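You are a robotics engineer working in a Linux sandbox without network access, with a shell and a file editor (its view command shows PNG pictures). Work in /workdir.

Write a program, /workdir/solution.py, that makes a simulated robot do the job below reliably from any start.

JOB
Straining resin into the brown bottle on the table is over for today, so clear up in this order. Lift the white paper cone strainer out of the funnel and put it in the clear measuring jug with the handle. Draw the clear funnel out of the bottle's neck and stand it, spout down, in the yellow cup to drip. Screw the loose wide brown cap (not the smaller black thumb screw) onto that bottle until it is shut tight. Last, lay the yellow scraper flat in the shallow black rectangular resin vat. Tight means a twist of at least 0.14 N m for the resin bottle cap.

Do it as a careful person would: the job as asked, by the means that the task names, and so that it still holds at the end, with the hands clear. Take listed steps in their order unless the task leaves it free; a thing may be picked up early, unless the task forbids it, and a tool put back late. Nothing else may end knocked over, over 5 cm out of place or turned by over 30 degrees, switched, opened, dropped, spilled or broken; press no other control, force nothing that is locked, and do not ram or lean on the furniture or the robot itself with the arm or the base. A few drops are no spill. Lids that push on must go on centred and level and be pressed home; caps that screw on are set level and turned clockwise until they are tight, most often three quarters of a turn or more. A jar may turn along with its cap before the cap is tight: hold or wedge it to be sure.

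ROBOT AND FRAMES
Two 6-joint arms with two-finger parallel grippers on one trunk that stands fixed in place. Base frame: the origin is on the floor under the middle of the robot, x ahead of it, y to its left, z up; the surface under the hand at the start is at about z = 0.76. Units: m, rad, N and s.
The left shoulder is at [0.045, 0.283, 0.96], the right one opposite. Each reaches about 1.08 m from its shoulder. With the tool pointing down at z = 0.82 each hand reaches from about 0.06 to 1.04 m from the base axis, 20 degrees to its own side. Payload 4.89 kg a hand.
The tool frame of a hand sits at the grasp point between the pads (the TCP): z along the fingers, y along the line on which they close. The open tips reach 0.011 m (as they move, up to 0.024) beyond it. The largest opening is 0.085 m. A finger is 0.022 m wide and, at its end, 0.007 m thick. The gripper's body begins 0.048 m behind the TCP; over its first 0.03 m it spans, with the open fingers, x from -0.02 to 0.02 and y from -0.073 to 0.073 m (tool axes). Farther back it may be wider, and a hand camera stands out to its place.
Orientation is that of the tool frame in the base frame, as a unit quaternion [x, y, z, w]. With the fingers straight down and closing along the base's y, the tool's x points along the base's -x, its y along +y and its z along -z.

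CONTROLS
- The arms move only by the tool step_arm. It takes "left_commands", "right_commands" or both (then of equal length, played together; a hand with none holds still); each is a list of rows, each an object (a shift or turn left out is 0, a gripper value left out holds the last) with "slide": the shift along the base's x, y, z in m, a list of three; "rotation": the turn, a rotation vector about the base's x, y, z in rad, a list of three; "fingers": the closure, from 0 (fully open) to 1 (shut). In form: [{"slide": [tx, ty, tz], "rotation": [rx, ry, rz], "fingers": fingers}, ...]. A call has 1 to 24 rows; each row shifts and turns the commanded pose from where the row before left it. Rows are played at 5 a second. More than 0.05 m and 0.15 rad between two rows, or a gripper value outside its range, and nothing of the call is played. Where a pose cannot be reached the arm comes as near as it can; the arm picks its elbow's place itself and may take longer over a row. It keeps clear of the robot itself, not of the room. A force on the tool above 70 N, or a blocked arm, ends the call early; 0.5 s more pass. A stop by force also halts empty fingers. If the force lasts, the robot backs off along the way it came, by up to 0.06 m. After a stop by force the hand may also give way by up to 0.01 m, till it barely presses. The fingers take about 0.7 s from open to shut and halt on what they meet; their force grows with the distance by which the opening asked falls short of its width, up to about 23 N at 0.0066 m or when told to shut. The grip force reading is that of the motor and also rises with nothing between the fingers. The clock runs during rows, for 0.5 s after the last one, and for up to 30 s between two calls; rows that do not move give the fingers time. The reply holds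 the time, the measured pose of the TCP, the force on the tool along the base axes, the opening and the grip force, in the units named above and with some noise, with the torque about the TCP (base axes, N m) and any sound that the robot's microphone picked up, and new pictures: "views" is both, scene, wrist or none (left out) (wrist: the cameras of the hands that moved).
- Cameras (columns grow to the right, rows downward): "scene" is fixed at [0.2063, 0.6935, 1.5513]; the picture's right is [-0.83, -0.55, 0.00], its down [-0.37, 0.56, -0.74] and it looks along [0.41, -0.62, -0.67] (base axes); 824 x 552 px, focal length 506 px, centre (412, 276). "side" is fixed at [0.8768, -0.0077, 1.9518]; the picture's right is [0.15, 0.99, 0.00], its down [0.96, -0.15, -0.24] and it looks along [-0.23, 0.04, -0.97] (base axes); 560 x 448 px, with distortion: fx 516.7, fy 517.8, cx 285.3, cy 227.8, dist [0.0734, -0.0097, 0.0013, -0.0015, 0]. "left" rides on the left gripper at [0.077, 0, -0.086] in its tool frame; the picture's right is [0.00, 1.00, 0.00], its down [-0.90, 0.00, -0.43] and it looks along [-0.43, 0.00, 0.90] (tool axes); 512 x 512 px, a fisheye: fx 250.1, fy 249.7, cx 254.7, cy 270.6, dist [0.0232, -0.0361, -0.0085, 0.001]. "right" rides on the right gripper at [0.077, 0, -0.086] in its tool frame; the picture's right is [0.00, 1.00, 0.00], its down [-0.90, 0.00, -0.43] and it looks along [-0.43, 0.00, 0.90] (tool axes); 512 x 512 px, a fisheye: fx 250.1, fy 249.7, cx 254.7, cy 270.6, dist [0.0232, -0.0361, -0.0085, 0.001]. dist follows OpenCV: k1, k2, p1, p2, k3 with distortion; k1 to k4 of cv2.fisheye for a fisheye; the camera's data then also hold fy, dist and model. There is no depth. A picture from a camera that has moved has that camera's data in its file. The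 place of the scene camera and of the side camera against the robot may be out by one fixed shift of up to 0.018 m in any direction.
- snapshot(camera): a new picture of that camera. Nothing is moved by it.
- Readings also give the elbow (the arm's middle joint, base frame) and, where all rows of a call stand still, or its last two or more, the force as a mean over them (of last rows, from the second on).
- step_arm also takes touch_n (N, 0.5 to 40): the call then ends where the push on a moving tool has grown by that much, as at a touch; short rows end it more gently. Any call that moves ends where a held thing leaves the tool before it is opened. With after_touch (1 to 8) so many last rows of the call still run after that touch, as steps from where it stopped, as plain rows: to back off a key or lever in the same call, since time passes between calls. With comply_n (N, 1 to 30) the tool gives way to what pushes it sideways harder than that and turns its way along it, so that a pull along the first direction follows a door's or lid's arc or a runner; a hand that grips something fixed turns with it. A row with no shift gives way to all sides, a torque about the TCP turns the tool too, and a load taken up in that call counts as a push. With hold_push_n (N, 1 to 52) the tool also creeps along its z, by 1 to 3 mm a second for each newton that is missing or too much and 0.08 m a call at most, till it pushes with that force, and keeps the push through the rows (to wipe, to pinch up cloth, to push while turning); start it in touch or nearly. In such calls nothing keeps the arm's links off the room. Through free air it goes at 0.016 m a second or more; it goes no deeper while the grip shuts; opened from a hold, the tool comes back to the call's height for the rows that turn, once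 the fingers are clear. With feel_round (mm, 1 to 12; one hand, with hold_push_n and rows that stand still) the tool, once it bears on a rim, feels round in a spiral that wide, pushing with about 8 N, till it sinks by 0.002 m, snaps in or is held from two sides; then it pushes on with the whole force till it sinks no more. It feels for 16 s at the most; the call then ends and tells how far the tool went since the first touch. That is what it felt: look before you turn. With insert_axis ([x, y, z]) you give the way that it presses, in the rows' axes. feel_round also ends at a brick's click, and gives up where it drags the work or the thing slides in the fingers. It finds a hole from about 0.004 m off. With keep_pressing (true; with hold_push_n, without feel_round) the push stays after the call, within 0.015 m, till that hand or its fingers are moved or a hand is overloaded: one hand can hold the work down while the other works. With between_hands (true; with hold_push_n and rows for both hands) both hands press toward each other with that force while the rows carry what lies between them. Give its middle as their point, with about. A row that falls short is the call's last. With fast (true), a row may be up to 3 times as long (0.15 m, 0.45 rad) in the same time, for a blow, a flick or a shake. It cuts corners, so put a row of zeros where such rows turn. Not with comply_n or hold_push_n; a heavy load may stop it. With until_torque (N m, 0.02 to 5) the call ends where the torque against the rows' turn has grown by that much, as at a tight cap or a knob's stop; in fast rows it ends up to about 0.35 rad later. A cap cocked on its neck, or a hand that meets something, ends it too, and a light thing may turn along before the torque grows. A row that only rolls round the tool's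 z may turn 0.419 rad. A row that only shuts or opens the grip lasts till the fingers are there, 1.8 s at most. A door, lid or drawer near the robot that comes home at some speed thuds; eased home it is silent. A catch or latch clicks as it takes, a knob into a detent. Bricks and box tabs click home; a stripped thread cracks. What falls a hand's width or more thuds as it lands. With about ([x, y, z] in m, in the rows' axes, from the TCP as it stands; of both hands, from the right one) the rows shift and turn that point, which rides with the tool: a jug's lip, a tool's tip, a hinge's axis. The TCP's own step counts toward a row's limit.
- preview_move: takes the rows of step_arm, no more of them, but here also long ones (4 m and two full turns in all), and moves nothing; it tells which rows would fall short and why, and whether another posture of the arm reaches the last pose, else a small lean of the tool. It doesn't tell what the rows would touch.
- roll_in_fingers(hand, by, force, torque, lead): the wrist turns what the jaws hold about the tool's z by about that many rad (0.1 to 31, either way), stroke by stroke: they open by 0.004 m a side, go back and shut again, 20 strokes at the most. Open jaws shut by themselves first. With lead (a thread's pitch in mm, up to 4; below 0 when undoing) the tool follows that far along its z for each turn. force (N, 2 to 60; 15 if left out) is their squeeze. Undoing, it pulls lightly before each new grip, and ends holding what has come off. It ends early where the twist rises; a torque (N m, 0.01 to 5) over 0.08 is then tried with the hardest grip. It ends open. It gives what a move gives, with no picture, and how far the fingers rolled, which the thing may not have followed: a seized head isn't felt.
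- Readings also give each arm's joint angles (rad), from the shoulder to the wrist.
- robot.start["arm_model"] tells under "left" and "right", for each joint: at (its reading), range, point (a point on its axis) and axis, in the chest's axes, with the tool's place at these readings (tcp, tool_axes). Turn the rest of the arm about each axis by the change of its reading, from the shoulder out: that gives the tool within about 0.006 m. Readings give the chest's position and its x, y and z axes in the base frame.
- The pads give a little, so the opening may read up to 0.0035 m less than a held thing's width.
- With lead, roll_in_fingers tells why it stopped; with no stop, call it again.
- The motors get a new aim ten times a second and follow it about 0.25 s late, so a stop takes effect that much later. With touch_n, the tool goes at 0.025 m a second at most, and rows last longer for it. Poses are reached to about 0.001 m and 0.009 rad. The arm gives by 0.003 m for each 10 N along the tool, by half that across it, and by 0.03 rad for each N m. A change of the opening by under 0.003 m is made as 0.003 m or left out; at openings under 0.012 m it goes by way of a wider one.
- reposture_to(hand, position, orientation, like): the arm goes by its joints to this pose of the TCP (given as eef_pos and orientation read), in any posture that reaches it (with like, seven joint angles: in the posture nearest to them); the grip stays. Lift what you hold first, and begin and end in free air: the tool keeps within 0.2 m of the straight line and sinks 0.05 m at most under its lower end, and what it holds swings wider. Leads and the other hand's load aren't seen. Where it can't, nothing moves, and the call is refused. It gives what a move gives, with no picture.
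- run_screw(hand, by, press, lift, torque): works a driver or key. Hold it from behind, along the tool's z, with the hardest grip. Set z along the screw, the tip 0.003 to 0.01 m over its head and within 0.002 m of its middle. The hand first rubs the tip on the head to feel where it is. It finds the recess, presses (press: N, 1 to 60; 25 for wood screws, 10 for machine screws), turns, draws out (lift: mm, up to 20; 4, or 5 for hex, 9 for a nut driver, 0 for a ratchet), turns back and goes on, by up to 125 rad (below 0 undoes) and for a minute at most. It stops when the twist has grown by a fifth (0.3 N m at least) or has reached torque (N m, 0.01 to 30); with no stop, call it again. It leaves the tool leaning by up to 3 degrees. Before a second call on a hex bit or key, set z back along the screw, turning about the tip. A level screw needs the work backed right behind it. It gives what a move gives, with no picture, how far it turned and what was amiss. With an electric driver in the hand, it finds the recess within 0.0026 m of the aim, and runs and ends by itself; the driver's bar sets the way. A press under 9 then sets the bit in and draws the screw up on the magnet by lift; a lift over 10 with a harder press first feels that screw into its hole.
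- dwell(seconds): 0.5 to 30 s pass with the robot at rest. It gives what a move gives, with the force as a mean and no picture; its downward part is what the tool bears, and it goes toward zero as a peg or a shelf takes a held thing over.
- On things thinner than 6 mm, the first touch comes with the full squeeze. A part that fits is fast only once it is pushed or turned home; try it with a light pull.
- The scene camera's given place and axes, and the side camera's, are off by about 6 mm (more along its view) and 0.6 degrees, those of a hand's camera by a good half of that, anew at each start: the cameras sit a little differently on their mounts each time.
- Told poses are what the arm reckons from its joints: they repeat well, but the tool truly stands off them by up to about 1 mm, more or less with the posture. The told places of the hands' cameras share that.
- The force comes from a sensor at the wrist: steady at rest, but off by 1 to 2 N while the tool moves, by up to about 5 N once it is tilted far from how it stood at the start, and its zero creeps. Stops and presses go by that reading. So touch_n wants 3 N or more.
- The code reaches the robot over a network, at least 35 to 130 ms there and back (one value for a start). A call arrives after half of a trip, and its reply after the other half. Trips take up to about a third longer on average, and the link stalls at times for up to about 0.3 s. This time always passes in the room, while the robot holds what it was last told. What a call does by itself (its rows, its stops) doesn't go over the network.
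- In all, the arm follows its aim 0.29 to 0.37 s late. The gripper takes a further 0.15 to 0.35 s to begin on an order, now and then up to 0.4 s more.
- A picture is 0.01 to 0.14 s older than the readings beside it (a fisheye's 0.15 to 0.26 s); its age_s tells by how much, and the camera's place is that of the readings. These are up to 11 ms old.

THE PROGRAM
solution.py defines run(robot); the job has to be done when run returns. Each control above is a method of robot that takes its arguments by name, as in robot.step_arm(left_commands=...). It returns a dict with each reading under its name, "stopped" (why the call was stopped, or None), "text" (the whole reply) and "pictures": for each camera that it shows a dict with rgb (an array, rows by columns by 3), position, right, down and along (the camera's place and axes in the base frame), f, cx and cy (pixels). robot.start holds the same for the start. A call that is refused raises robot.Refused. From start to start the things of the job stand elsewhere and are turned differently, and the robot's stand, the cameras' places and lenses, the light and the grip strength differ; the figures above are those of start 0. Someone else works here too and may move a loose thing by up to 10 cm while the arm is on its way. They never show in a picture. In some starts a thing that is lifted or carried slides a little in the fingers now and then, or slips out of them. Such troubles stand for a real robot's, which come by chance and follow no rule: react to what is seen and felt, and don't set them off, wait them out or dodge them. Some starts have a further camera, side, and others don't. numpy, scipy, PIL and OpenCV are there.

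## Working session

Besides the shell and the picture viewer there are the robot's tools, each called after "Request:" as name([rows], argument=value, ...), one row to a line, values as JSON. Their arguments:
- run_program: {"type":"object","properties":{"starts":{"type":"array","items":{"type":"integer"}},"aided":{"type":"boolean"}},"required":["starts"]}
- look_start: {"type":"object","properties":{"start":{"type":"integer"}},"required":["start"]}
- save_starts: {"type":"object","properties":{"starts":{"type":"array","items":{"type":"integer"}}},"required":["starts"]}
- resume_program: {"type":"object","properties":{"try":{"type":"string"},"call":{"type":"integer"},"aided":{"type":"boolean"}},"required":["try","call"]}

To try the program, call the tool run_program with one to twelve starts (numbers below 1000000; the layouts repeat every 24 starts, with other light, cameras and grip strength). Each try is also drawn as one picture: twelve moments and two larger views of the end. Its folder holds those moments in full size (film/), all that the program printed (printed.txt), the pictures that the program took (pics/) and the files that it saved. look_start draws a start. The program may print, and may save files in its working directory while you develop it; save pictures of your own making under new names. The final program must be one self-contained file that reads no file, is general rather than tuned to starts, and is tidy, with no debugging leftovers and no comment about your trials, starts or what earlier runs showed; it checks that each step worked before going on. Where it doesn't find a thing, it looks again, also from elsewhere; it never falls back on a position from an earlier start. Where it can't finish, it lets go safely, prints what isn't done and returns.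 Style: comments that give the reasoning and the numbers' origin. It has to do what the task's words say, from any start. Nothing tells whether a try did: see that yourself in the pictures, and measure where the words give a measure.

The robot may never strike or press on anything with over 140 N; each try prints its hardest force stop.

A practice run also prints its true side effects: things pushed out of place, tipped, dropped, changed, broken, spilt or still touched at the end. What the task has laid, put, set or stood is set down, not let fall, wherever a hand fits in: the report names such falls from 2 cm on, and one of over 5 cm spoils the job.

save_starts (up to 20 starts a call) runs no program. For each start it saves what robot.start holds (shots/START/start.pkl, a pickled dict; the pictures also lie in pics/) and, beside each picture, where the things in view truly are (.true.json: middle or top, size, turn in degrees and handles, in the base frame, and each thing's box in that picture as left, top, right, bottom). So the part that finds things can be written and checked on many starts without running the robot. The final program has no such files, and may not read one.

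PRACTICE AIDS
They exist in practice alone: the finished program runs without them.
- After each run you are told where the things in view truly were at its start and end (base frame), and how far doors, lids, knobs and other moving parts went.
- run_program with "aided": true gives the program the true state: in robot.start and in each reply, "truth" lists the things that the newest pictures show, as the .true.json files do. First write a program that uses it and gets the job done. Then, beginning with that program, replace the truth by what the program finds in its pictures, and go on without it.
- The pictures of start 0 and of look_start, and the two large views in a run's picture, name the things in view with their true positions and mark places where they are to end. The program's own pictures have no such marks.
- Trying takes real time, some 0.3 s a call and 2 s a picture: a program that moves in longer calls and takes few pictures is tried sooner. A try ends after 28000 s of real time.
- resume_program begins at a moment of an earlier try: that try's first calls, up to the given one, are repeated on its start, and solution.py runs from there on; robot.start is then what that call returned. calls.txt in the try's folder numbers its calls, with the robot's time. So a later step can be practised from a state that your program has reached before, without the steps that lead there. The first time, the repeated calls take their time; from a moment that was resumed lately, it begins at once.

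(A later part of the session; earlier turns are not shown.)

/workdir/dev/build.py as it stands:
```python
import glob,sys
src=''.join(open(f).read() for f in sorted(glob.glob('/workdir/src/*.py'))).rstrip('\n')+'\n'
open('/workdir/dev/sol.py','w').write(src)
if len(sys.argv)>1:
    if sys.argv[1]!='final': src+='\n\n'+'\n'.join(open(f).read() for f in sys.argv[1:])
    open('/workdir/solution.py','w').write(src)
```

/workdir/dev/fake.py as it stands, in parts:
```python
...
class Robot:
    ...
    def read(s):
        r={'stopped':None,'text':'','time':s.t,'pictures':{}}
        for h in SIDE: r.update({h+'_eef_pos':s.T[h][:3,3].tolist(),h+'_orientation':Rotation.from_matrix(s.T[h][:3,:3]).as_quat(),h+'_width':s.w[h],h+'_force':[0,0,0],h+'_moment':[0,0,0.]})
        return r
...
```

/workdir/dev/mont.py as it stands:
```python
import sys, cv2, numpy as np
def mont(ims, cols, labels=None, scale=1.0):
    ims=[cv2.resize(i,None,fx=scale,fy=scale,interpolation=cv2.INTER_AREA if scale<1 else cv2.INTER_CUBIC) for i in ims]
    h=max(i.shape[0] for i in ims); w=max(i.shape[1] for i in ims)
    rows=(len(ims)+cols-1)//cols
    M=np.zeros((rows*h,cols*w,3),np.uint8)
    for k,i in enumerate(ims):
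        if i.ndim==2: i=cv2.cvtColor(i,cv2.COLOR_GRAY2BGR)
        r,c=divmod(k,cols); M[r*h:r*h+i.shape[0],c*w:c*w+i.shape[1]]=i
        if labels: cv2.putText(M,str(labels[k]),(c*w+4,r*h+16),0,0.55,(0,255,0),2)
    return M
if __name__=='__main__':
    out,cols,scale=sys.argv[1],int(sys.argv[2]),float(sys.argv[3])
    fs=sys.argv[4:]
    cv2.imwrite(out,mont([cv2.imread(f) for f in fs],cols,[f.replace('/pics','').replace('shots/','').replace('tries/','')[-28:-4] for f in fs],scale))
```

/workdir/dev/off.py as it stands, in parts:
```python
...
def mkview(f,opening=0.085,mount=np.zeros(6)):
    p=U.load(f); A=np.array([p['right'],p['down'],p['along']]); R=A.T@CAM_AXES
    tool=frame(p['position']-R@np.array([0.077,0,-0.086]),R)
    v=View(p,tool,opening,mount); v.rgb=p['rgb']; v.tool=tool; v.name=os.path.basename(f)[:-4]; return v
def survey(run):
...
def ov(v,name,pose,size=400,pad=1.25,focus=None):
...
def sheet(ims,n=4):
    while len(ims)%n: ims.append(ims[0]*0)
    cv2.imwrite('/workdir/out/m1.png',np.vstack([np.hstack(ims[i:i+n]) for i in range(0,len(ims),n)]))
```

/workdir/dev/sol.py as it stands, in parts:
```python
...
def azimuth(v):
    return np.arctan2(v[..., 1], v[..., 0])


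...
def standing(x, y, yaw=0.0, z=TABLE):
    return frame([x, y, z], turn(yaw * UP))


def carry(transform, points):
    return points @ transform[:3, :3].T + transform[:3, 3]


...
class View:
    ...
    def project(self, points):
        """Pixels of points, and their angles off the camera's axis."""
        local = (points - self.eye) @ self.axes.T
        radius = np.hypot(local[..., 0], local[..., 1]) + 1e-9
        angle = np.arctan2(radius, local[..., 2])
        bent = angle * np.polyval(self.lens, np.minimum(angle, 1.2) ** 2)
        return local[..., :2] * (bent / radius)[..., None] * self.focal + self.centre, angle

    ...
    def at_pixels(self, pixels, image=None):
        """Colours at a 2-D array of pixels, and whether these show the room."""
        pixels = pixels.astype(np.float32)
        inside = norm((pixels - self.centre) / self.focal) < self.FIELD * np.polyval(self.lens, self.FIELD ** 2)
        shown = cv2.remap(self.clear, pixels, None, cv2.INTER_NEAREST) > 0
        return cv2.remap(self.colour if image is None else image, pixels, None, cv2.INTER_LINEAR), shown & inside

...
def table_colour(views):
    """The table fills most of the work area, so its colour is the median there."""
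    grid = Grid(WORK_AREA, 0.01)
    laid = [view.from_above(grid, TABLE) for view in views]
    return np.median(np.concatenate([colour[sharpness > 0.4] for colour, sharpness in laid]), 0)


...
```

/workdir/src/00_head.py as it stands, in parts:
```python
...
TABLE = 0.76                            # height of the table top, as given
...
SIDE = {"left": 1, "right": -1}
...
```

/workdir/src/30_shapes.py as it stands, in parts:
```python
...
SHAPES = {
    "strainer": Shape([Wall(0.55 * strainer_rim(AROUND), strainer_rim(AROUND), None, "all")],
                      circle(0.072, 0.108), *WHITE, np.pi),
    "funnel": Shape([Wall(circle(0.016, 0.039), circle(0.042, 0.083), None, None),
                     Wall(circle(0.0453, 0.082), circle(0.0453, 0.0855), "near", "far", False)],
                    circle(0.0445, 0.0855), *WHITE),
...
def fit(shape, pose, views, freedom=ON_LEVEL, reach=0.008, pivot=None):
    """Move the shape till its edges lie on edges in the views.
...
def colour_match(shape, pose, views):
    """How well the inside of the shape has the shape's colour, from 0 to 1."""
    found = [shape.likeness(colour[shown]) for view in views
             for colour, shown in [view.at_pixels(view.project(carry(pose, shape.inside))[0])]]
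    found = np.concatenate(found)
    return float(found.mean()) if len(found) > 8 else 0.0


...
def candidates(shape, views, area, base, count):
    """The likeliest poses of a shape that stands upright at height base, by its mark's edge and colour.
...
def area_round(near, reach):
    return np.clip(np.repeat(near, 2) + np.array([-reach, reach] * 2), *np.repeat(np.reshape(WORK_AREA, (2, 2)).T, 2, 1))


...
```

```bash
cd /workdir && cat src/80_steps.py; cat dev/hook.py dev/drop.py dev/ed.py dev/res.py; sed -n 55,68p src/30_shapes.py
```

```text
# ---------------------------------------------------------------------------------------------
# The job
# ---------------------------------------------------------------------------------------------

# Poses of the left hand for looking over the table, mirrored for the right: high and near the robot, where
# nothing stands, and turned all ways, which is what calibrates the cameras.
TOUR = np.array([(0.55, 0.30, 1.13, -1.3, 0.15, 0), (0.60, 0.46, 1.15, -0.25, 0.55, 0), (0.58, 0.20, 1.28, 0, 1.1, 0),
                 (0.60, 0.17, 1.15, 0, 0.5, 0), (0.56, 0.20, 1.13, 1.3, 0.15, 0)])


ATTEMPTS = 6        # at each step
TIGHT = 0.25        # N m: well over the 0.14 asked for, since the wrist's sensor is not exact

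# What can hold each thing up, and at what height.
SEATS = {"strainer": {"funnel": STRAINER_IN_FUNNEL, "jug": STRAINER_IN_JUG}, "cap": {"bottle": CAP_ON_NECK},
         "funnel": {"bottle": FUNNEL_IN_BOTTLE, "cup": FUNNEL_IN_CUP}, "scraper": {"vat": VAT_FLOOR}}


class Job(Hands):

    def __init__(self, robot):
        super().__init__(robot)
        self.bottle_shift = np.zeros(3)     # how far the hands have moved the bottle from its place
        self.thread_taken = False           # whether the cap has gone down its thread

    def tour(self, hands, wider=0):
        """Pictures of the whole table from the given hands, so much farther out to the sides."""
        views = []
        for left in shifted(TOUR, np.tile([0, wider, 0], (len(TOUR), 1))):
            goals = {hand: mirrored(hand, left) for hand in hands}
            count = max(len(spaced([self.pose(hand), goal], 0.045, 0.14)) for hand, goal in goals.items())
            self.call("step_arm", views="wrist", **{
                f"{hand}_commands": self.rows(hand, np.linspace(self.pose(hand), goal, count)[1:]) + [{}] * 2
                for hand, goal in goals.items()})
            views += self.views_in_reading(hands)
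        return views

    def survey(self):
        """Look over the table with both hands, calibrate their cameras, and find everything."""
        views = self.views_in_reading(SIDE) + self.tour(SIDE)
        table = table_colour(views)
        for hand in SIDE:
            self.mount[hand] = calibrate([view for view in views if view.hand == hand], table)
        lamp = find_lamp(views)
        if lamp is not None:
            self.things.update({"lamp": lamp, "lamp stand": lamp @ frame([0.17, 0, 0])})
        wider = [0.14, 0.07]
        for name in ("strainer", "cup", "jug", "vat", "scraper", "cap"):        # tall things first: they hide others
            while True:
                pose, score = find(name, self.unblocked(name, views), STRAINER_IN_FUNNEL if name == "strainer" else TABLE)
                if score > SURE:
                    break
                if not wider:
                    raise Trouble(f"the {name} was not found")
                views += self.tour(SIDE, wider.pop())
            self.things[name] = pose
            if name == "strainer":      # it hides what holds it
                self.things["funnel"] = frame((FUNNEL_IN_BOTTLE - STRAINER_IN_FUNNEL) * UP) @ pose
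                self.things["bottle"] = standing(*pose[:2, 3])
        known = [carry(pose, bulk_points(name, 0.008)) for name, pose in self.things.items() if name in SHAPES]
        self.clutter = Clutter(*clutter_heights([view.without(known) for view in views], table))

    def search(self, name, views):
        """Find a lost thing on the table or in anything that can hold it. Tells whether it was found."""
        shape, clear = SHAPES[name], self.unblocked(name, views)
        options = [] if name in ("strainer", "funnel") else [(*find(name, clear), None)]        # cones don't stand
        places = places_in(area_round(self.things[name][:2, 3], 0.35), shape.step)
        places = places[self.clutter.distance(places + 0.02 * UP) > 0]
        for attitude in FALLEN.get(name, []) if name in self.unsettled else []:
            options.append((*best_fit(shape, sweep(shape, clear, places, attitude, 8), clear), None))
        for holder, height in SEATS.get(name, {}).items():
            seat = standing(*self.things[holder][:2, 3], 0, height)
            options.append((*find(name, self.unblocked(name, views, seat), height, seat[:2, 3], 0.115), holder))
        pose, score, holder = max(options, key=lambda option: option[1])
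        if score > SURE:
            if holder and norm((pose - self.things[holder])[:2, 3]) > 0.025:        # the two were moved together
                self.note(holder, frame((pose - self.things[holder])[:3, 3] * [1, 1, 0]) @ self.things[holder])
            self.things[name] = pose
            self.lost.remove(name)
        return score > SURE

    def recover(self):
        """After trouble: get both hands clear, and search for whatever is lost."""
        for hand in SIDE:
            with contextlib.suppress(Trouble):
                if self.load[hand] and not self.holds(hand):
                    self.slipped(hand)
                if self.load[hand]:
                    self.lift_clear(hand)
            here, back = self.cost(hand, np.array([self.pose(hand), backed(self.pose(hand), HOVER)]))
            if back < here and not self.load[hand]:
                self.draw_back(hand)
        self.park_both()
        views, wider = [], [0.14, 0.07, 0]
        for name in sorted(self.lost):
            while not (views and self.search(name, views)):
                if not wider:
                    raise Trouble(f"the {name} was not found again")
                views += self.tour([hand for hand in SIDE if not self.load[hand]], wider.pop())

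    def persist(self, step):
        """Do a step, and after trouble take it up again, a few times."""
        for attempt in range(ATTEMPTS):
            try:
                if attempt:
                    self.recover()
                return step()
            except Trouble:
                if attempt == ATTEMPTS - 1:
                    raise

    # --- strainer, funnel, scraper, and the cap as far as the neck

    def move(self, name):
        """Take a thing and put it in its container, going on from wherever that was left off."""
        hand = self.holder(name)
        if hand is None:
            if self.in_place(name):
                return
            in_funnel = name == "strainer" and "funnel" in self.pile(name)
            hand = self.take(name)
            if in_funnel:
                self.part_from_funnel(hand)
            self.lift_clear(hand)
        self.check_load(hand, self.look(hand))
        if self.placing_costs(hand, *self.load[hand])[1].min() >= BLOCKED:
            hand = self.hand_over(hand)
        self.put(hand)
        self.spot(name, self.look(*SIDE))
        if not self.in_place(name):
            raise Trouble(f"the {name} does not rest properly in the {HANDLING[name].into}")

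    def funnel_seated(self, views):
        """Whether the funnel's outline fits better in the bottle's neck than hanging from the lifted strainer."""
        x, y = self.things["bottle"][:2, 3]
        cone = carry(self.things["strainer"], np.r_[[np.zeros(3)], strainer_rim(AROUND)])
        views = [view.without([cone]) for view in views]
        freedom = np.array([0.005, 0.005, 0.001, 0.1, 0.1, 1])
        seated, *hanging = (fit(SHAPES["funnel"], standing(x, y, 0, FUNNEL_IN_BOTTLE + rise), views, freedom)[1]
                            for rise in (0, 0.014, 0.019, 0.024))
        return seated > 1.2 * max(hanging)

    def part_from_funnel(self, hand):
        """Wet paper clings. Lift it only so far that the funnel's spout stays in the neck, till the funnel is back down."""
        pose = self.pose(hand)
        self.watch(OTHER[hand], self.things["bottle"][:3, 3] + 0.2 * UP, 0.2, [pose, shifted(pose, 0.08 * UP)])
        self.lift(hand, 0.026, 0.006)
        for _ in range(10):
            self.call("dwell", seconds=5)
            if self.funnel_seated(self.look(OTHER[hand])):
                return
            self.call("step_arm", **{f"{hand}_commands": [{"slide": [0, 0, way * 0.012]} for way in (-1, 1) * 3]})
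        raise Trouble("the funnel clings to the strainer")

    # --- screwing the cap

    def screwing_poses(self, hand, spots):
        """The hand upright on the cap over spots (n, 3), from one end of its last joint's travel to the other."""
        poses = np.zeros((len(spots), 6))
        poses[:, :2], poses[:, 2] = spots[:, :2], CAP_ON_NECK + 0.029
        poses[:, 3] = Posture(hand, tools_of(poses)).plane
        return poses[:, None] + np.linspace(2.75, -2.75, 9)[:, None] * np.eye(6)[3]

    def plan_hold(self, hand):
        """How a hand best holds the bottle for the other to screw: (cost, hand, grip, a shift to a roomier spot)."""
        bottle, other, absent = self.things["bottle"], OTHER[hand], ("bottle", "cap")
        shifts = np.array([np.zeros(3)] + [far * way for far in (0.04, 0.08, 0.12, 0.16, 0.21) for way in heading(AROUND[::3])])
        screwing = self.screwing_poses(other, bottle[:3, 3] + shifts)
        costs = self.cost(other, np.r_[screwing, shifted(screwing, 0.04 * UP)].reshape(-1, 6), 0.06, absent=absent, parked=True)
        spot_costs = 2 * costs.reshape(2, len(shifts), -1).max((0, 2)) + 5 * norm(shifts) + 0.5 * shifts.any(1)
        grips = np.array([[*(bottle[:2, 3] - 0.004 * heading(way)[:2]), z, way, np.pi / 2 - pitch, 0.0]
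                          for way in np.radians(np.arange(-120, 121, 8)) for z, pitch in ((0.85, 0.45), (0.862, 0.3))])
        way_in = self.cost(hand, np.r_[grips, backed(grips, 0.035), backed(grips, HOVER)], OPEN, absent=absent, parked=True)
        way_in, options = way_in.reshape(3, -1).sum(0), []
        spots = np.argsort(spot_costs)[:30]
        screwers = self.body(other, screwing[spots].reshape(-1, 6), 0.06).all.reshape(len(spots), -1, 4)
        for j in np.argsort(way_in)[:14]:
            paths = shifted(grips[j], np.linspace([-self.bottle_shift], shifts[spots], 7, axis=1))
            grip = np.linalg.inv(bottle) @ tool_of(grips[j])
            costs = self.cost(hand, paths.reshape(-1, 6), 0.075, ("bottle", np.linalg.inv(grip)), ("table",), absent, True)
            costs = 2 * costs.reshape(len(spots), -1).max(1)
            costs += 2 * crowding(gap(Body(hand, paths[:, -1], 0.075).all, screwers) - 0.01) + spot_costs[spots]
            options.append((way_in[j] + costs.min(), hand, grip, shifts[spots[costs.argmin()]]))
        return min(options, key=lambda option: option[0])

    def shift_bottle(self, hand, shift):
        """Move the held bottle, just off the table, with its cap."""
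        if norm(shift) > 0.01:
            pose = self.pose(hand)
            try:
                self.slide(hand, [shifted(pose, step) for step in (0.004 * UP, shift + 0.004 * UP, shift)], 0.01)
            finally:
                shift = (self.pose(hand) - pose)[:3] * [1, 1, 0]
                self.bottle_shift = self.bottle_shift + shift
                self.things["cap"] = frame(shift) @ self.things["cap"]

    def close_bottle(self):
        """Set the cap on the neck. Then one hand holds the bottle, where there is room, and the other screws."""
        if not self.thread_taken:
            self.move("cap")
        for _ in range(4):
            cost, holder, grip, shift = min(map(self.plan_hold, SIDE), key=lambda option: option[0])
            if cost >= BLOCKED:
                raise Trouble("there is no room to hold the bottle")
            if self.grip(holder, "bottle", grip, OPEN):
                break
        else:
            raise Trouble("the bottle does not stay in place")
        try:
            self.shift_bottle(holder, shift)
            self.screw(OTHER[holder])
            self.park(OTHER[holder])
            self.shift_bottle(holder, -self.bottle_shift)
        finally:
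            self.let_go(holder, OPEN)

    def screw(self, hand):
        """Turn the cap on the held bottle till it is tight, and check that it has gone down its thread."""
        pose = self.screwing_poses(hand, self.things["bottle"][None, :3, 3])[0, 4]
        above = shifted(pose, 0.04 * UP)
        self.go(hand, above, 0.06)
        self.spot("cap", self.look(hand), 0.03)
        pose[:2], height = self.things["cap"][:2, 3], self.things["cap"][2, 3]
        self.slide(hand, [shifted(pose, 0.035 * UP), pose], 0.01)
        reply = self.call("roll_in_fingers", hand=hand, by=14, force=20, torque=TIGHT, lead=4)
        self.slide(hand, [shifted(self.pose(hand), 0.04 * UP), above], 0.02, 0.06)
        self.spot("cap", self.look(hand), 0.03)
        tight = "torque asked" in str(reply["stopped"])
        rolled = float(re.search(r"rolled: (-?[\d.]+)", reply["text"]).group(1))
        # A cocked cap jams at once or turns for ever, and doesn't sink; one on its thread sinks by 0.005.
        self.thread_taken |= (tight and rolled > 3) or height - self.things["cap"][2, 3] > 0.003
        if not self.thread_taken:
            self.unsettled.add("cap")
            raise Trouble("the cap does not take the thread")
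        if not tight:
            raise Trouble("the cap is not tight")

    def give_up(self):
        """Leave nothing in the fingers, and the hands out of the way."""
        for hand in SIDE:
            with contextlib.suppress(Trouble):
                if self.load[hand]:
                    self.lift_clear(hand)
                    self.set_down(hand)
        with contextlib.suppress(Trouble):
            self.park_both()


def run(robot):
    job = Job(robot)
    steps = [("put the strainer in the jug", lambda: job.move("strainer")),
             ("stand the funnel in the cup", lambda: job.move("funnel")),
             ("screw the cap onto the bottle", job.close_bottle),
             ("lay the scraper in the vat", lambda: job.move("scraper")),
             ("take the hands away", job.park_both)]
    try:
        job.survey()
        while steps:
            job.persist(steps[0][1])
            steps.pop(0)
    except Trouble as trouble:
        job.give_up()
        print(f"Not done, because {trouble}:", "; ".join(words for words, _ in steps))
# ---- development hook (not part of the final program)
import time as _time, json as _json, pickle as _pickle
_TN={'strainer':'paint strainer','funnel':'funnel','cup':'plastic cup','jug':'measuring jug','bottle':'grey resin bottle','cap':'resin bottle cap','vat':'resin vat','scraper':'plastic scraper'}
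_MID={'strainer':0.063,'funnel':0.043,'cup':0.05,'jug':0.072,'bottle':0.084,'cap':0.011,'vat':0.0135,'scraper':0.005}
_LOG=open('log.txt','w'); _N=[0]
def _log(*a): print(*a,file=_LOG,flush=True)
def _truth(r):
    t=r.get('truth') or []
    if isinstance(t,dict): t=t.get('things',t)
    return {x['name']:x for x in t}
def _err(job,name):
    t=_truth(job.reading).get(_TN.get(name))
    if name not in job.things: return ''
    p=job.things[name]; s=f'{name} {p[:3,3].round(3).tolist()} tilt {np.degrees(tilt_of(p)):.0f} yaw {np.degrees(azimuth(p[:3,0])):.0f}'
    if not t: return s
    c=np.array(t['centre'],float)
    if name=='jug': c-=0.0145*heading(np.radians(t['yaw']))
    if name=='funnel': c-=0.0045*heading(np.radians(t['yaw']))
    return s+f" | err {((carry(p,_MID[name]*UP)-c)*1000).round().astype(int).tolist()} tilt {t['tilt']} yaw {t['yaw']}"
def _fmt(x):
    if isinstance(x,np.ndarray): return str(x.round(4 if abs(x).max()<0.02 else 3).tolist()) if x.size<=6 else '.'
    if isinstance(x,(float,np.floating)): return f'{x:.3f}'
    if isinstance(x,(tuple,list)): return '('+' '.join(_fmt(y) for y in x)+')' if len(x)<7 else '..'
    if isinstance(x,(str,int,bool,np.bool_)) or x is None: return str(x)
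    return '.'
def _wrap(cls,n,after=None):
    if not hasattr(cls,n): return
    f=getattr(cls,n)
    def g(self,*a,**k):
        t=_time.process_time()
        try: r=f(self,*a,**k)
        except Exception as e:
            _log(f'#{_N[0]} {n}',_fmt(a),'RAISED',repr(e)[:200]); raise
        _log(f"#{_N[0]} t{self.reading['time']:.0f} {n}",_fmt([x for x in a if not isinstance(x,list)]),'->',_fmt(r),after(self,*a,**k) if after else '',f'cpu {_time.process_time()-t:.1f}' if _time.process_time()-t>1 else '')
        return r
    setattr(cls,n,g)
_call=Cell.call; _STATE={}
def _c(self,control,**k):
    _N[0]+=1
    r=_call(self,control,**k)
    extra=[l for l in r.get('text','').split('\n') if l and 'joints allow' not in l and not l.startswith(('left_','right_','chest','time'))]
    if extra:
        if 'as was asked' in extra[0]: extra[0]='touch'
        _log(f'#{_N[0]}',control,'STOP',extra[:4],[np.round(r[h+'_eef_pos'],3).tolist() for h in SIDE if h+'_commands' in k or k.get('hand')==h])
    if control=='roll_in_fingers': _log('   keys',[k for k in r if not k.startswith(('left','right','chest'))])
    if r.get('pictures'):
        _STATE[_N[0]]=dict(things={n:p.copy() for n,p in self.things.items()},load=dict(self.load),mount=dict(self.mount),reading={k:v for k,v in r.items() if k!='pictures'})
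        _pickle.dump(_STATE,open('state.pkl','wb'))
    return r
Cell.call=_c
_cm=colour_match; _SC=[]
def colour_match(shape,pose,views):
    r=_cm(shape,pose,views); _SC.append((round(_FS[-1],2),round(r,2))); return r
_fit=fit; _FS=[0]
def fit(*a,**k):
    r=_fit(*a,**k); _FS.append(r[1]); return r
def _scores():
    s=sorted(set(_SC),key=lambda x:-x[0]*x[1])[:2]; del _SC[:]; return str(s)
_spot=Cell.spot
def _sp(self,*a,**k):
    n=len(_FS); del _SC[:]
    try: _spot(self,*a,**k)
    except Trouble:
        _log('   sup',np.round([_FS[n],_FS[-1]],2),_err(self,a[0]),_scores()); raise
    return float(_FS[n])
Cell.spot=_sp
_wrap(Job,'spot',lambda s,n,*a,**k:_err(s,n))
_ck=Cell.check_load
def _ck2(self,*a): _ck(self,*a); return float(max(_FS[-4:]))
Cell.check_load=_ck2
_wrap(Job,'check_load',lambda s,h,*a,**k:(_err(s,s.load[h][0]) if s.load[h] else 'LOST')+f' w {s.opening(h):.4f}')
_wrap(Job,'survey',lambda s:_pickle.dump((s.things,s.clutter.field,s.clutter.origin,s.mount),open('survey.pkl','wb')) or _scores()[:0]+' '.join(f'{n} {p[:2,3].round(3).tolist()}' for n,p in s.things.items()))
_wrap(Job,'funnel_seated',lambda s,*a,**k:str((_truth(s.reading).get('funnel') or {}).get('foot_top_z'))+f' {np.round(_FS[-4:],2)}')
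_wrap(Job,'grip',lambda s,h,*a,**k:f'w {s.opening(h):.4f}')
_wrap(Job,'line_up',lambda s,*a,**k:f'{np.round(_FS[-4:],2)}')
for _n in ('hand_over','set_down','plan_pick','plan_hold','move','put','close_bottle','bring','watch','recover','screw'): _wrap(Job,_n)
_wrap(Job,'search',lambda s,n,*a,**k:'NOTE '+_err(s,n)+' '+_scores())
# ---- practice only: let go of the load somewhere on its way, to exercise the recovery
_DROPS={}; _R=np.random.default_rng(int(_time.time()*1000)%2**31); _slide=Cell.slide
def _sl(self,hand,corners,step=0.035,opening=None,touch=None):
    l=self.load[hand]
    if l and l[0] in DROP and _DROPS.get(l[0],0)<DROP[l[0]] and not touch and step>=0.02:
        _DROPS[l[0]]=_DROPS.get(l[0],0)+1
        P=spaced([self.pose(hand),*corners],step,3.5*step)[1:]; k=min(_R.integers(len(P)),20); rows=self.rows(hand,P[:k+3]); rows[k]['fingers']=closure(HANDLING[l[0]].opening)
        self.reading=self.robot.step_arm(**{hand+'_commands':rows}); _N[0]+=1
        self.things[l[0]]=self.tool(hand)@l[1]
        _log(f'#{_N[0]} NOTE forced drop',l[0],self.things[l[0]][:3,3].round(3))
        self.slipped(hand)
    return _slide(self,hand,corners,step,opening,touch)
Cell.slide=_sl
def sub(f,a,b):
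    f='/workdir/src/'+f if not f.startswith(('/','dev')) else f
    s=open(f).read(); assert s.count(a)==1,(f,a,s.count(a)); open(f,'w').write(s.replace(a,b))
def between(f,a,b,new):
    f='/workdir/src/'+f if not f.startswith(('/','dev')) else f
    s=open(f).read(); i=s.index(a); k=s.index(b,i) if b else len(s); open(f,'w').write(s[:i]+new+s[k:])
def resumed(robot,run,call):
    "a Job with the state that the given run had at its last picture before call"
    S=_pickle.load(open(f'/workdir/runs/{run}/state.pkl','rb')); st=S[max(k for k in S if k<=call)]
    j=Job(robot); j.things,j.load=st['things'],st['load']; _N[0]=call
    import os
    sv=f'/workdir/runs/{run}/survey.pkl'
    sv=_pickle.load(open(sv,'rb')); _pickle.dump(sv,open('survey.pkl','wb')); j.mount=sv[3]; j.clutter=Clutter.__new__(Clutter); j.clutter.field,j.clutter.origin=sv[1],sv[2]
    for h,l in j.load.items():
        if l: j.things[l[0]]=j.tool(h)@l[1]
    return j
def tr(j,*names):
    T=_truth(j.reading)
    for n in names:
        t=T.get(_TN[n]); _log('   truth',n,t and (t['centre'],t['tilt'],t['yaw']))
def short(j,h):
    r=j.reading; _log('  ',np.round(r[h+'_eef_pos'],4).tolist(),'F',r[h+'_force'],'M',r[h+'_moment'],'w',r[h+'_width'],[l for l in r['text'].split('\n') if not l.startswith(('left','right','chest','time'))])

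class Shape:
    """A thing's walls in its own frame (origin at its lowest middle point, z up), and how it looks.

    mark: a level curve that is sought from above. colour, spread: of what lies inside that curve, in the
    channels of View.colour. period: the yaw after which it looks the same (0 if it is round).
    levels: the shares of the mark's height at which that colour shows.
    """

    def __init__(self, walls, mark, colour, spread, period=0.0, levels=(1.0,)):
        self.walls, self.mark, self.period = walls, mark, period
        self.inside = np.stack([mark[::3] * [share, share, level] for share in (0.3, 0.7) for level in levels])
        self.colour, self.spread = np.array(colour, np.float32), np.array(spread, np.float32)
        self.points = np.concatenate([np.r_[wall.lower, wall.upper] for wall in walls])
```

```bash
cd /workdir && cat > /tmp/t.py <<'E'
exec(open('/workdir/dev/off.py').read())
run='027_start23'
print(sorted(os.path.basename(p) for p in glob.glob(f'runs/{run}/pics/*.png')))
V,table,M=survey(run); print(M)
sh=SHAPES['scraper']
for g in candidates(sh,V,area_round((0,0),np.inf),TABLE,8):
    p,s=fit(sh,g,V); print(g[:2,3].round(3),np.degrees(azimuth(g[:3,0])).round(),p[:2,3].round(3),round(s,2),round(colour_match(sh,p,V),2))
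g=standing(0.787,-0.108,np.radians(-7))
for y in (0,np.pi):
    p,s=fit(sh,g@standing(0,0,y,0),V); print('truth',p[:2,3].round(3),round(s,2),round(colour_match(sh,p,V),2))
    for v in V:
        c,shown=v.at_pixels(v.project(carry(p,sh.inside))[0])
        if shown.sum()>5: print(v.name,np.median(c[shown],0).round(2))
sheet([ov(v,'scraper',p,300,1.6) for v in V])
E
python /tmp/t.py
```

```text
['000_left.png', '000_right.png', '000_scene.png', '000_side.png', '001_left.png', '001_right.png', '002_left.png', '002_right.png', '004_left.png', '004_right.png', '005_left.png', '005_right.png', '006_left.png', '006_right.png', '008_left.png', '008_right.png', '010_left.png', '010_right.png', '011_left.png', '011_right.png', '013_left.png', '013_right.png', '014_left.png', '014_right.png', '016_left.png', '016_right.png', '018_left.png', '018_right.png', '019_left.png', '019_right.png', '021_left.png', '021_right.png', '022_left.png', '022_right.png']
{'left': array([0., 0., 0., 0., 0., 0.]), 'right': array([ 0.00224409,  0.00134071, -0.00407278, -0.0047225 , -0.00149464,
       -0.00197516])}
[ 0.788 -0.11 ] -6.0 [ 0.788 -0.109] 0.79 0.29
truth [ 0.788 -0.109] 0.79 0.29
000_left [4.96 0.22 0.61]
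001_left [5.4  0.05 0.33]
002_left [5.28 0.08 0.43]
004_left [5.14 0.19 0.57]
005_left [4.99 0.19 0.59]
006_left [5.19 0.18 0.59]
000_right [3.65 0.21 0.71]
001_right [4.08 0.04 0.44]
002_right [4.15 0.06 0.49]
004_right [3.76 0.15 0.67]
005_right [3.74 0.2  0.7 ]
006_right [3.71 0.17 0.65]
truth [ 0.787 -0.109] 0.51 0.28
000_left [4.94 0.22 0.62]
001_left [5.4  0.04 0.34]
002_left [5.28 0.09 0.44]
004_left [5.13 0.19 0.56]
005_left [5.   0.19 0.58]
006_left [5.2  0.17 0.58]
000_right [3.65 0.21 0.71]
001_right [4.09 0.03 0.42]
002_right [4.15 0.06 0.48]
004_right [3.77 0.15 0.66]
005_right [3.75 0.2  0.7 ]
006_right [3.73 0.17 0.66]
```

```bash
cd /workdir && cat > /tmp/t.py <<'E'
import cv2,numpy as np
r='runs/027_start23/pics/'
ims=[cv2.resize(cv2.imread(r+n+'.png'),(400,400)) for n in ('000_left','000_right','004_left','004_right','006_left','006_right')]
cv2.imwrite('out/m1.png',np.vstack([np.hstack(ims[:3]),np.hstack(ims[3:])]))
E
python /tmp/t.py
```

```text
(no output)
```

View /workdir/out/m1.png

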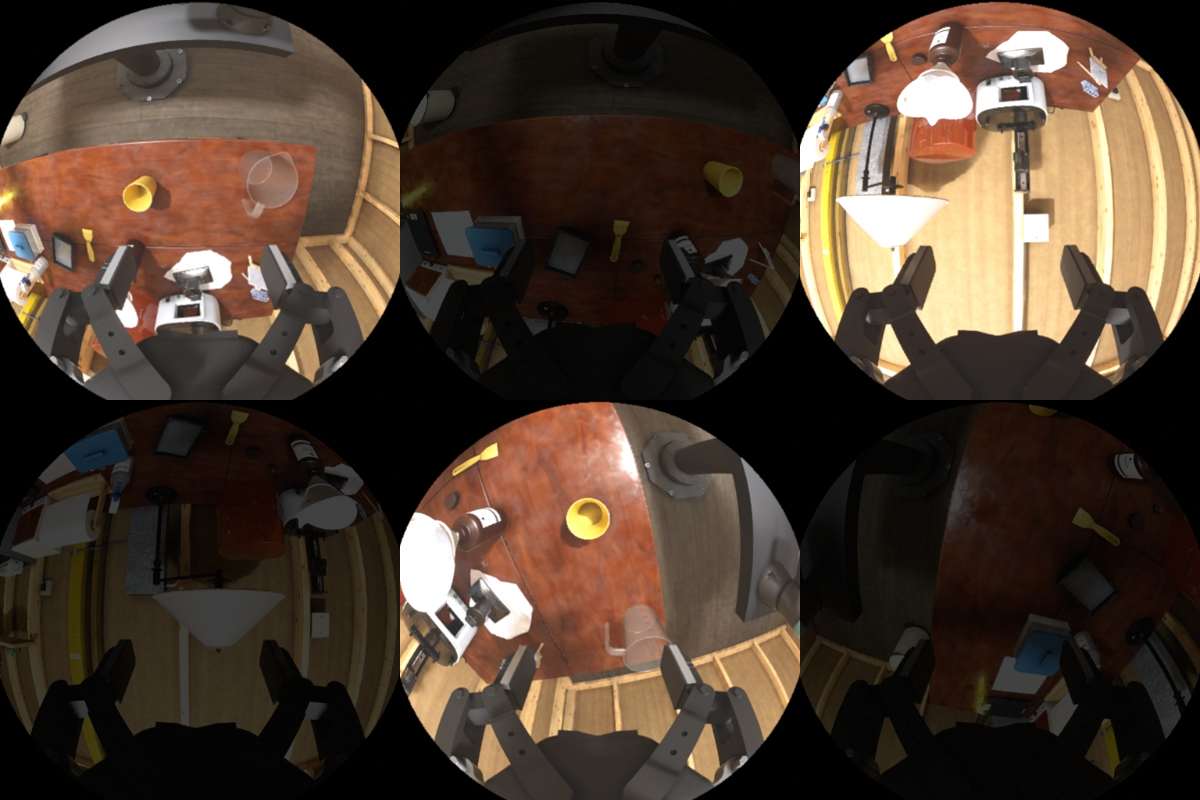

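Request:
save_starts(starts=[1000,1001,1002,1003,1004,1005,1006,1007,1008,1009,1010,1011,1012,1013,1014,1015,1016,1017,1018,1019])

```text
shots/1000: start.pkl, pics/000_scene.true.json, pics/000_right.true.json, pics/000_left.true.json, pics/000_side.true.json
shots/1001: start.pkl, pics/000_scene.true.json, pics/000_right.true.json, pics/000_left.true.json, pics/000_side.true.json
shots/1002: start.pkl, pics/000_scene.true.json, pics/000_right.true.json, pics/000_left.true.json, pics/000_side.true.json
shots/1003: start.pkl, pics/000_scene.true.json, pics/000_right.true.json, pics/000_left.true.json, pics/000_side.true.json
shots/1004: start.pkl, pics/000_scene.true.json, pics/000_right.true.json, pics/000_left.true.json, pics/000_side.true.json
shots/1005: start.pkl, pics/000_scene.true.json, pics/000_right.true.json, pics/000_left.true.json, pics/000_side.true.json
shots/1006: start.pkl, pics/000_scene.true.json, pics/000_right.true.json, pics/000_left.true.json, pics/000_side.true.json
shots/1007: start.pkl, pics/000_scene.true.json, pics/000_right.true.json, pics/000_left.true.json, pics/000_side.true.json
shots/1008: start.pkl, pics/000_scene.true.json, pics/000_right.true.json, pics/000_left.true.json, pics/000_side.true.json
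shots/1009: start.pkl, pics/000_scene.true.json, pics/000_right.true.json, pics/000_left.true.json, pics/000_side.true.json
shots/1010: start.pkl, pics/000_scene.true.json, pics/000_right.true.json, pics/000_left.true.json, pics/000_side.true.json
shots/1011: start.pkl, pics/000_scene.true.json, pics/000_right.true.json, pics/000_left.true.json, pics/000_side.true.json
shots/1012: start.pkl, pics/000_scene.true.json, pics/000_right.true.json, pics/000_left.true.json, pics/000_side.true.json
shots/1013: start.pkl, pics/000_scene.true.json, pics/000_right.true.json, pics/000_left.true.json, pics/000_side.true.json
shots/1014: start.pkl, pics/000_scene.true.json, pics/000_right.true.json, pics/000_left.true.json, pics/000_side.true.json
shots/1015: start.pkl, pics/000_scene.true.json, pics/000_right.true.json, pics/000_left.true.json, pics/000_side.true.json
shots/1016: start.pkl, pics/000_scene.true.json, pics/000_right.true.json, pics/000_left.true.json, pics/000_side.true.json
shots/1017: start.pkl, pics/000_scene.true.json, pics/000_right.true.json, pics/000_left.true.json, pics/000_side.true.json
shots/1018: start.pkl, pics/000_scene.true.json, pics/000_right.true.json, pics/000_left.true.json, pics/000_side.true.json
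shots/1019: start.pkl, pics/000_scene.true.json, pics/000_right.true.json, pics/000_left.true.json, pics/000_side.true.json
```

Request:
save_starts(starts=[1020,1021,1022,1023,1024,1025,1026,1027,1028,1029,1030,1031,1032,1033,1034,1035,1036,1037,1038,1039])

```text
shots/1020: start.pkl, pics/000_scene.true.json, pics/000_right.true.json, pics/000_left.true.json, pics/000_side.true.json
shots/1021: start.pkl, pics/000_scene.true.json, pics/000_right.true.json, pics/000_left.true.json, pics/000_side.true.json
shots/1022: start.pkl, pics/000_scene.true.json, pics/000_right.true.json, pics/000_left.true.json, pics/000_side.true.json
shots/1023: start.pkl, pics/000_scene.true.json, pics/000_right.true.json, pics/000_left.true.json, pics/000_side.true.json
shots/1024: start.pkl, pics/000_scene.true.json, pics/000_right.true.json, pics/000_left.true.json, pics/000_side.true.json
shots/1025: start.pkl, pics/000_scene.true.json, pics/000_right.true.json, pics/000_left.true.json, pics/000_side.true.json
shots/1026: start.pkl, pics/000_scene.true.json, pics/000_right.true.json, pics/000_left.true.json, pics/000_side.true.json
shots/1027: start.pkl, pics/000_scene.true.json, pics/000_right.true.json, pics/000_left.true.json, pics/000_side.true.json
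shots/1028: start.pkl, pics/000_scene.true.json, pics/000_right.true.json, pics/000_left.true.json, pics/000_side.true.json
shots/1029: start.pkl, pics/000_scene.true.json, pics/000_right.true.json, pics/000_left.true.json, pics/000_side.true.json
shots/1030: start.pkl, pics/000_scene.true.json, pics/000_right.true.json, pics/000_left.true.json, pics/000_side.true.json
shots/1031: start.pkl, pics/000_scene.true.json, pics/000_right.true.json, pics/000_left.true.json, pics/000_side.true.json
shots/1032: start.pkl, pics/000_scene.true.json, pics/000_right.true.json, pics/000_left.true.json, pics/000_side.true.json
shots/1033: start.pkl, pics/000_scene.true.json, pics/000_right.true.json, pics/000_left.true.json, pics/000_side.true.json
shots/1034: start.pkl, pics/000_scene.true.json, pics/000_right.true.json, pics/000_left.true.json, pics/000_side.true.json
shots/1035: start.pkl, pics/000_scene.true.json, pics/000_right.true.json, pics/000_left.true.json, pics/000_side.true.json
shots/1036: start.pkl, pics/000_scene.true.json, pics/000_right.true.json, pics/000_left.true.json, pics/000_side.true.json
shots/1037: start.pkl, pics/000_scene.true.json, pics/000_right.true.json, pics/000_left.true.json, pics/000_side.true.json
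shots/1038: start.pkl, pics/000_scene.true.json, pics/000_right.true.json, pics/000_left.true.json, pics/000_side.true.json
shots/1039: start.pkl, pics/000_scene.true.json, pics/000_right.true.json, pics/000_left.true.json, pics/000_side.true.json
```

Request:
save_starts(starts=[1040,1041,1042,1043,1044,1045,1046,1047,1048,1049,1050,1051,1052,1053,1054,1055,1056,1057,1058,1059])

```text
shots/1040: start.pkl, pics/000_scene.true.json, pics/000_right.true.json, pics/000_left.true.json, pics/000_side.true.json
shots/1041: start.pkl, pics/000_scene.true.json, pics/000_right.true.json, pics/000_left.true.json, pics/000_side.true.json
shots/1042: start.pkl, pics/000_scene.true.json, pics/000_right.true.json, pics/000_left.true.json, pics/000_side.true.json
shots/1043: start.pkl, pics/000_scene.true.json, pics/000_right.true.json, pics/000_left.true.json, pics/000_side.true.json
shots/1044: start.pkl, pics/000_scene.true.json, pics/000_right.true.json, pics/000_left.true.json, pics/000_side.true.json
shots/1045: start.pkl, pics/000_scene.true.json, pics/000_right.true.json, pics/000_left.true.json, pics/000_side.true.json
shots/1046: start.pkl, pics/000_scene.true.json, pics/000_right.true.json, pics/000_left.true.json, pics/000_side.true.json
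shots/1047: start.pkl, pics/000_scene.true.json, pics/000_right.true.json, pics/000_left.true.json, pics/000_side.true.json
shots/1048: start.pkl, pics/000_scene.true.json, pics/000_right.true.json, pics/000_left.true.json, pics/000_side.true.json
shots/1049: start.pkl, pics/000_scene.true.json, pics/000_right.true.json, pics/000_left.true.json, pics/000_side.true.json
shots/1050: start.pkl, pics/000_scene.true.json, pics/000_right.true.json, pics/000_left.true.json, pics/000_side.true.json
shots/1051: start.pkl, pics/000_scene.true.json, pics/000_right.true.json, pics/000_left.true.json, pics/000_side.true.json
shots/1052: start.pkl, pics/000_scene.true.json, pics/000_right.true.json, pics/000_left.true.json, pics/000_side.true.json
shots/1053: start.pkl, pics/000_scene.true.json, pics/000_right.true.json, pics/000_left.true.json, pics/000_side.true.json
shots/1054: start.pkl, pics/000_scene.true.json, pics/000_right.true.json, pics/000_left.true.json, pics/000_side.true.json
shots/1055: start.pkl, pics/000_scene.true.json, pics/000_right.true.json, pics/000_left.true.json, pics/000_side.true.json
shots/1056: start.pkl, pics/000_scene.true.json, pics/000_right.true.json, pics/000_left.true.json, pics/000_side.true.json
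shots/1057: start.pkl, pics/000_scene.true.json, pics/000_right.true.json, pics/000_left.true.json, pics/000_side.true.json
shots/1058: start.pkl, pics/000_scene.true.json, pics/000_right.true.json, pics/000_left.true.json, pics/000_side.true.json
shots/1059: start.pkl, pics/000_scene.true.json, pics/000_right.true.json, pics/000_left.true.json, pics/000_side.true.json
```

```bash
cd /workdir && cat > /tmp/t.py <<'E'
exec(open('/workdir/dev/off.py').read())
S=sorted(int(os.path.basename(p)) for p in glob.glob('shots/*'))
rows=[]
for s in S:
    r=[s]
    for h in SIDE:
        v=mkview(f'shots/{s}/pics/000_{h}.png'); t=table_colour([v])
        g=v.rgb.astype(np.float32).mean(2); body=v.rgb[460:490,200:310].reshape(-1,3).astype(float); b=np.log(np.median(body,0)+8)
        noise=np.median(abs(g-cv2.GaussianBlur(g,(0,0),2))[460:490,200:310])*1.5
        lap=abs(cv2.Laplacian(cv2.GaussianBlur(v.colour[...,0],(0,0),0.5),-1))[100:400,100:400]
        r+=[*t,b.mean(),b[0]-b[1],b[1]-b[2],noise,np.percentile(lap,99)]
    rows.append(r)
R=np.array(rows); np.set_printoptions(linewidth=200,suppress=True,precision=2)
A=np.r_[R[:,1:9],R[:,9:]]
print('cols: table b r y | body b r y | noise sharp')
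for q in (0,1,3,10,50,90,97,99,100): print(q,np.percentile(A,q,axis=0))
med=np.median(A,0); sd=(np.percentile(A,84,axis=0)-np.percentile(A,16,axis=0))/2
for r in R:
    for k,h in ((1,'L'),(9,'R')):
        z=(r[k:k+8]-med)/sd
        if abs(z).max()>3: print(int(r[0]),h,r[k:k+8])
E
python /tmp/t.py
```

```text
cols: table b r y | body b r y | noise sharp
0 [ 3.31  0.05  0.07  2.64 -0.05 -0.04  0.56  0.12]
1 [ 4.41  0.06  0.09  3.77 -0.04 -0.03  0.58  0.13]
3 [ 4.45  0.07  0.11  3.9  -0.02 -0.02  0.62  0.15]
10 [ 4.51  0.11  0.14  3.95 -0.02  0.    0.71  0.16]
50 [4.67 0.31 0.2  4.09 0.02 0.04 1.23 0.2 ]
90 [4.79 0.47 0.28 4.25 0.06 0.08 2.19 0.26]
97 [4.87 0.49 0.3  4.33 0.08 0.09 2.46 0.28]
99 [4.92 0.51 0.31 4.37 0.1  0.1  2.6  0.29]
100 [5.   0.52 0.33 4.46 0.11 0.12 2.68 0.3 ]
4 L [ 5.    0.19  0.15  4.35  0.   -0.01  1.88  0.2 ]
22 R [4.41 0.42 0.29 3.76 0.02 0.1  1.22 0.16]
23 R [3.31 0.51 0.3  2.64 0.   0.   0.72 0.23]
38 L [4.75 0.39 0.21 4.46 0.   0.01 1.52 0.2 ]
39 R [4.48 0.19 0.25 3.77 0.02 0.07 2.06 0.21]
1043 R [4.76 0.5  0.28 4.19 0.1  0.06 1.46 0.16]
1046 L [4.58 0.47 0.27 4.09 0.11 0.07 1.22 0.27]
```

```bash
cd /workdir && cat > /tmp/t.py <<'E'
import cv2,numpy as np,glob,os,json
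S=sorted(int(os.path.basename(p)) for p in glob.glob('shots/*'))
for cam in ('scene','side'):
    M=[]
    for s in S:
        f=f'shots/{s}/pics/000_{cam}.png'
        if os.path.exists(f):
            im=cv2.imread(f); M.append((s,np.log(im.mean()+8),cv2.Laplacian(cv2.GaussianBlur(np.log(im.mean(2)+8),(0,0),1),-1).std()))
    M=np.array(M); o=np.argsort(M[:,1]); print(cam,len(M),M[o[:4]].round(2).tolist(),M[o[-3:]].round(2).tolist()); o=np.argsort(M[:,2]); print(M[o[:4]].round(3).tolist(),np.median(M[:,2]))
ims=[]
for s in S:
    for h in ('left','right'):
        im=cv2.resize(cv2.imread(f'shots/{s}/pics/000_{h}.png'),(96,96),interpolation=cv2.INTER_AREA); ims.append(im)
cv2.imwrite('out/m1.png',np.vstack([np.hstack(ims[i:i+20]) for i in range(0,200,20)]))
print(open('shots/23/pics/000_right.json').read())
E
python /tmp/t.py
```

```text
scene 100 [[24.0, 4.47, 0.05], [14.0, 4.49, 0.05], [15.0, 4.51, 0.05], [1048.0, 4.54, 0.05]] [[22.0, 4.8, 0.04], [1007.0, 4.8, 0.04], [23.0, 4.92, 0.05]]
[[1042.0, 4.737, 0.038], [35.0, 4.759, 0.039], [1043.0, 4.682, 0.039], [2.0, 4.717, 0.04]] 0.04933400053622766
side 100 [[1001.0, 4.42, 0.04], [0.0, 4.47, 0.05], [20.0, 4.47, 0.05], [1006.0, 4.49, 0.05]] [[1020.0, 4.83, 0.05], [32.0, 4.83, 0.05], [1055.0, 4.84, 0.05]]
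[[4.0, 4.629, 0.038], [1042.0, 4.673, 0.039], [30.0, 4.67, 0.039], [1022.0, 4.653, 0.04]] 0.04866745731840795
{"position": [0.4606, -0.1637, 1.2322], "right": [0.0011, 1.0, -0.0009], "down": [0.9031, -0.0006, 0.4294], "along": [0.4294, -0.0012, -0.9031], "f": 250.1, "cx": 254.7, "cy": 270.6, "fy": 249.7, "dist": [0.0232, -0.0361, -0.0085, 0.001], "model": "fisheye", "age_s": 0.248}
```

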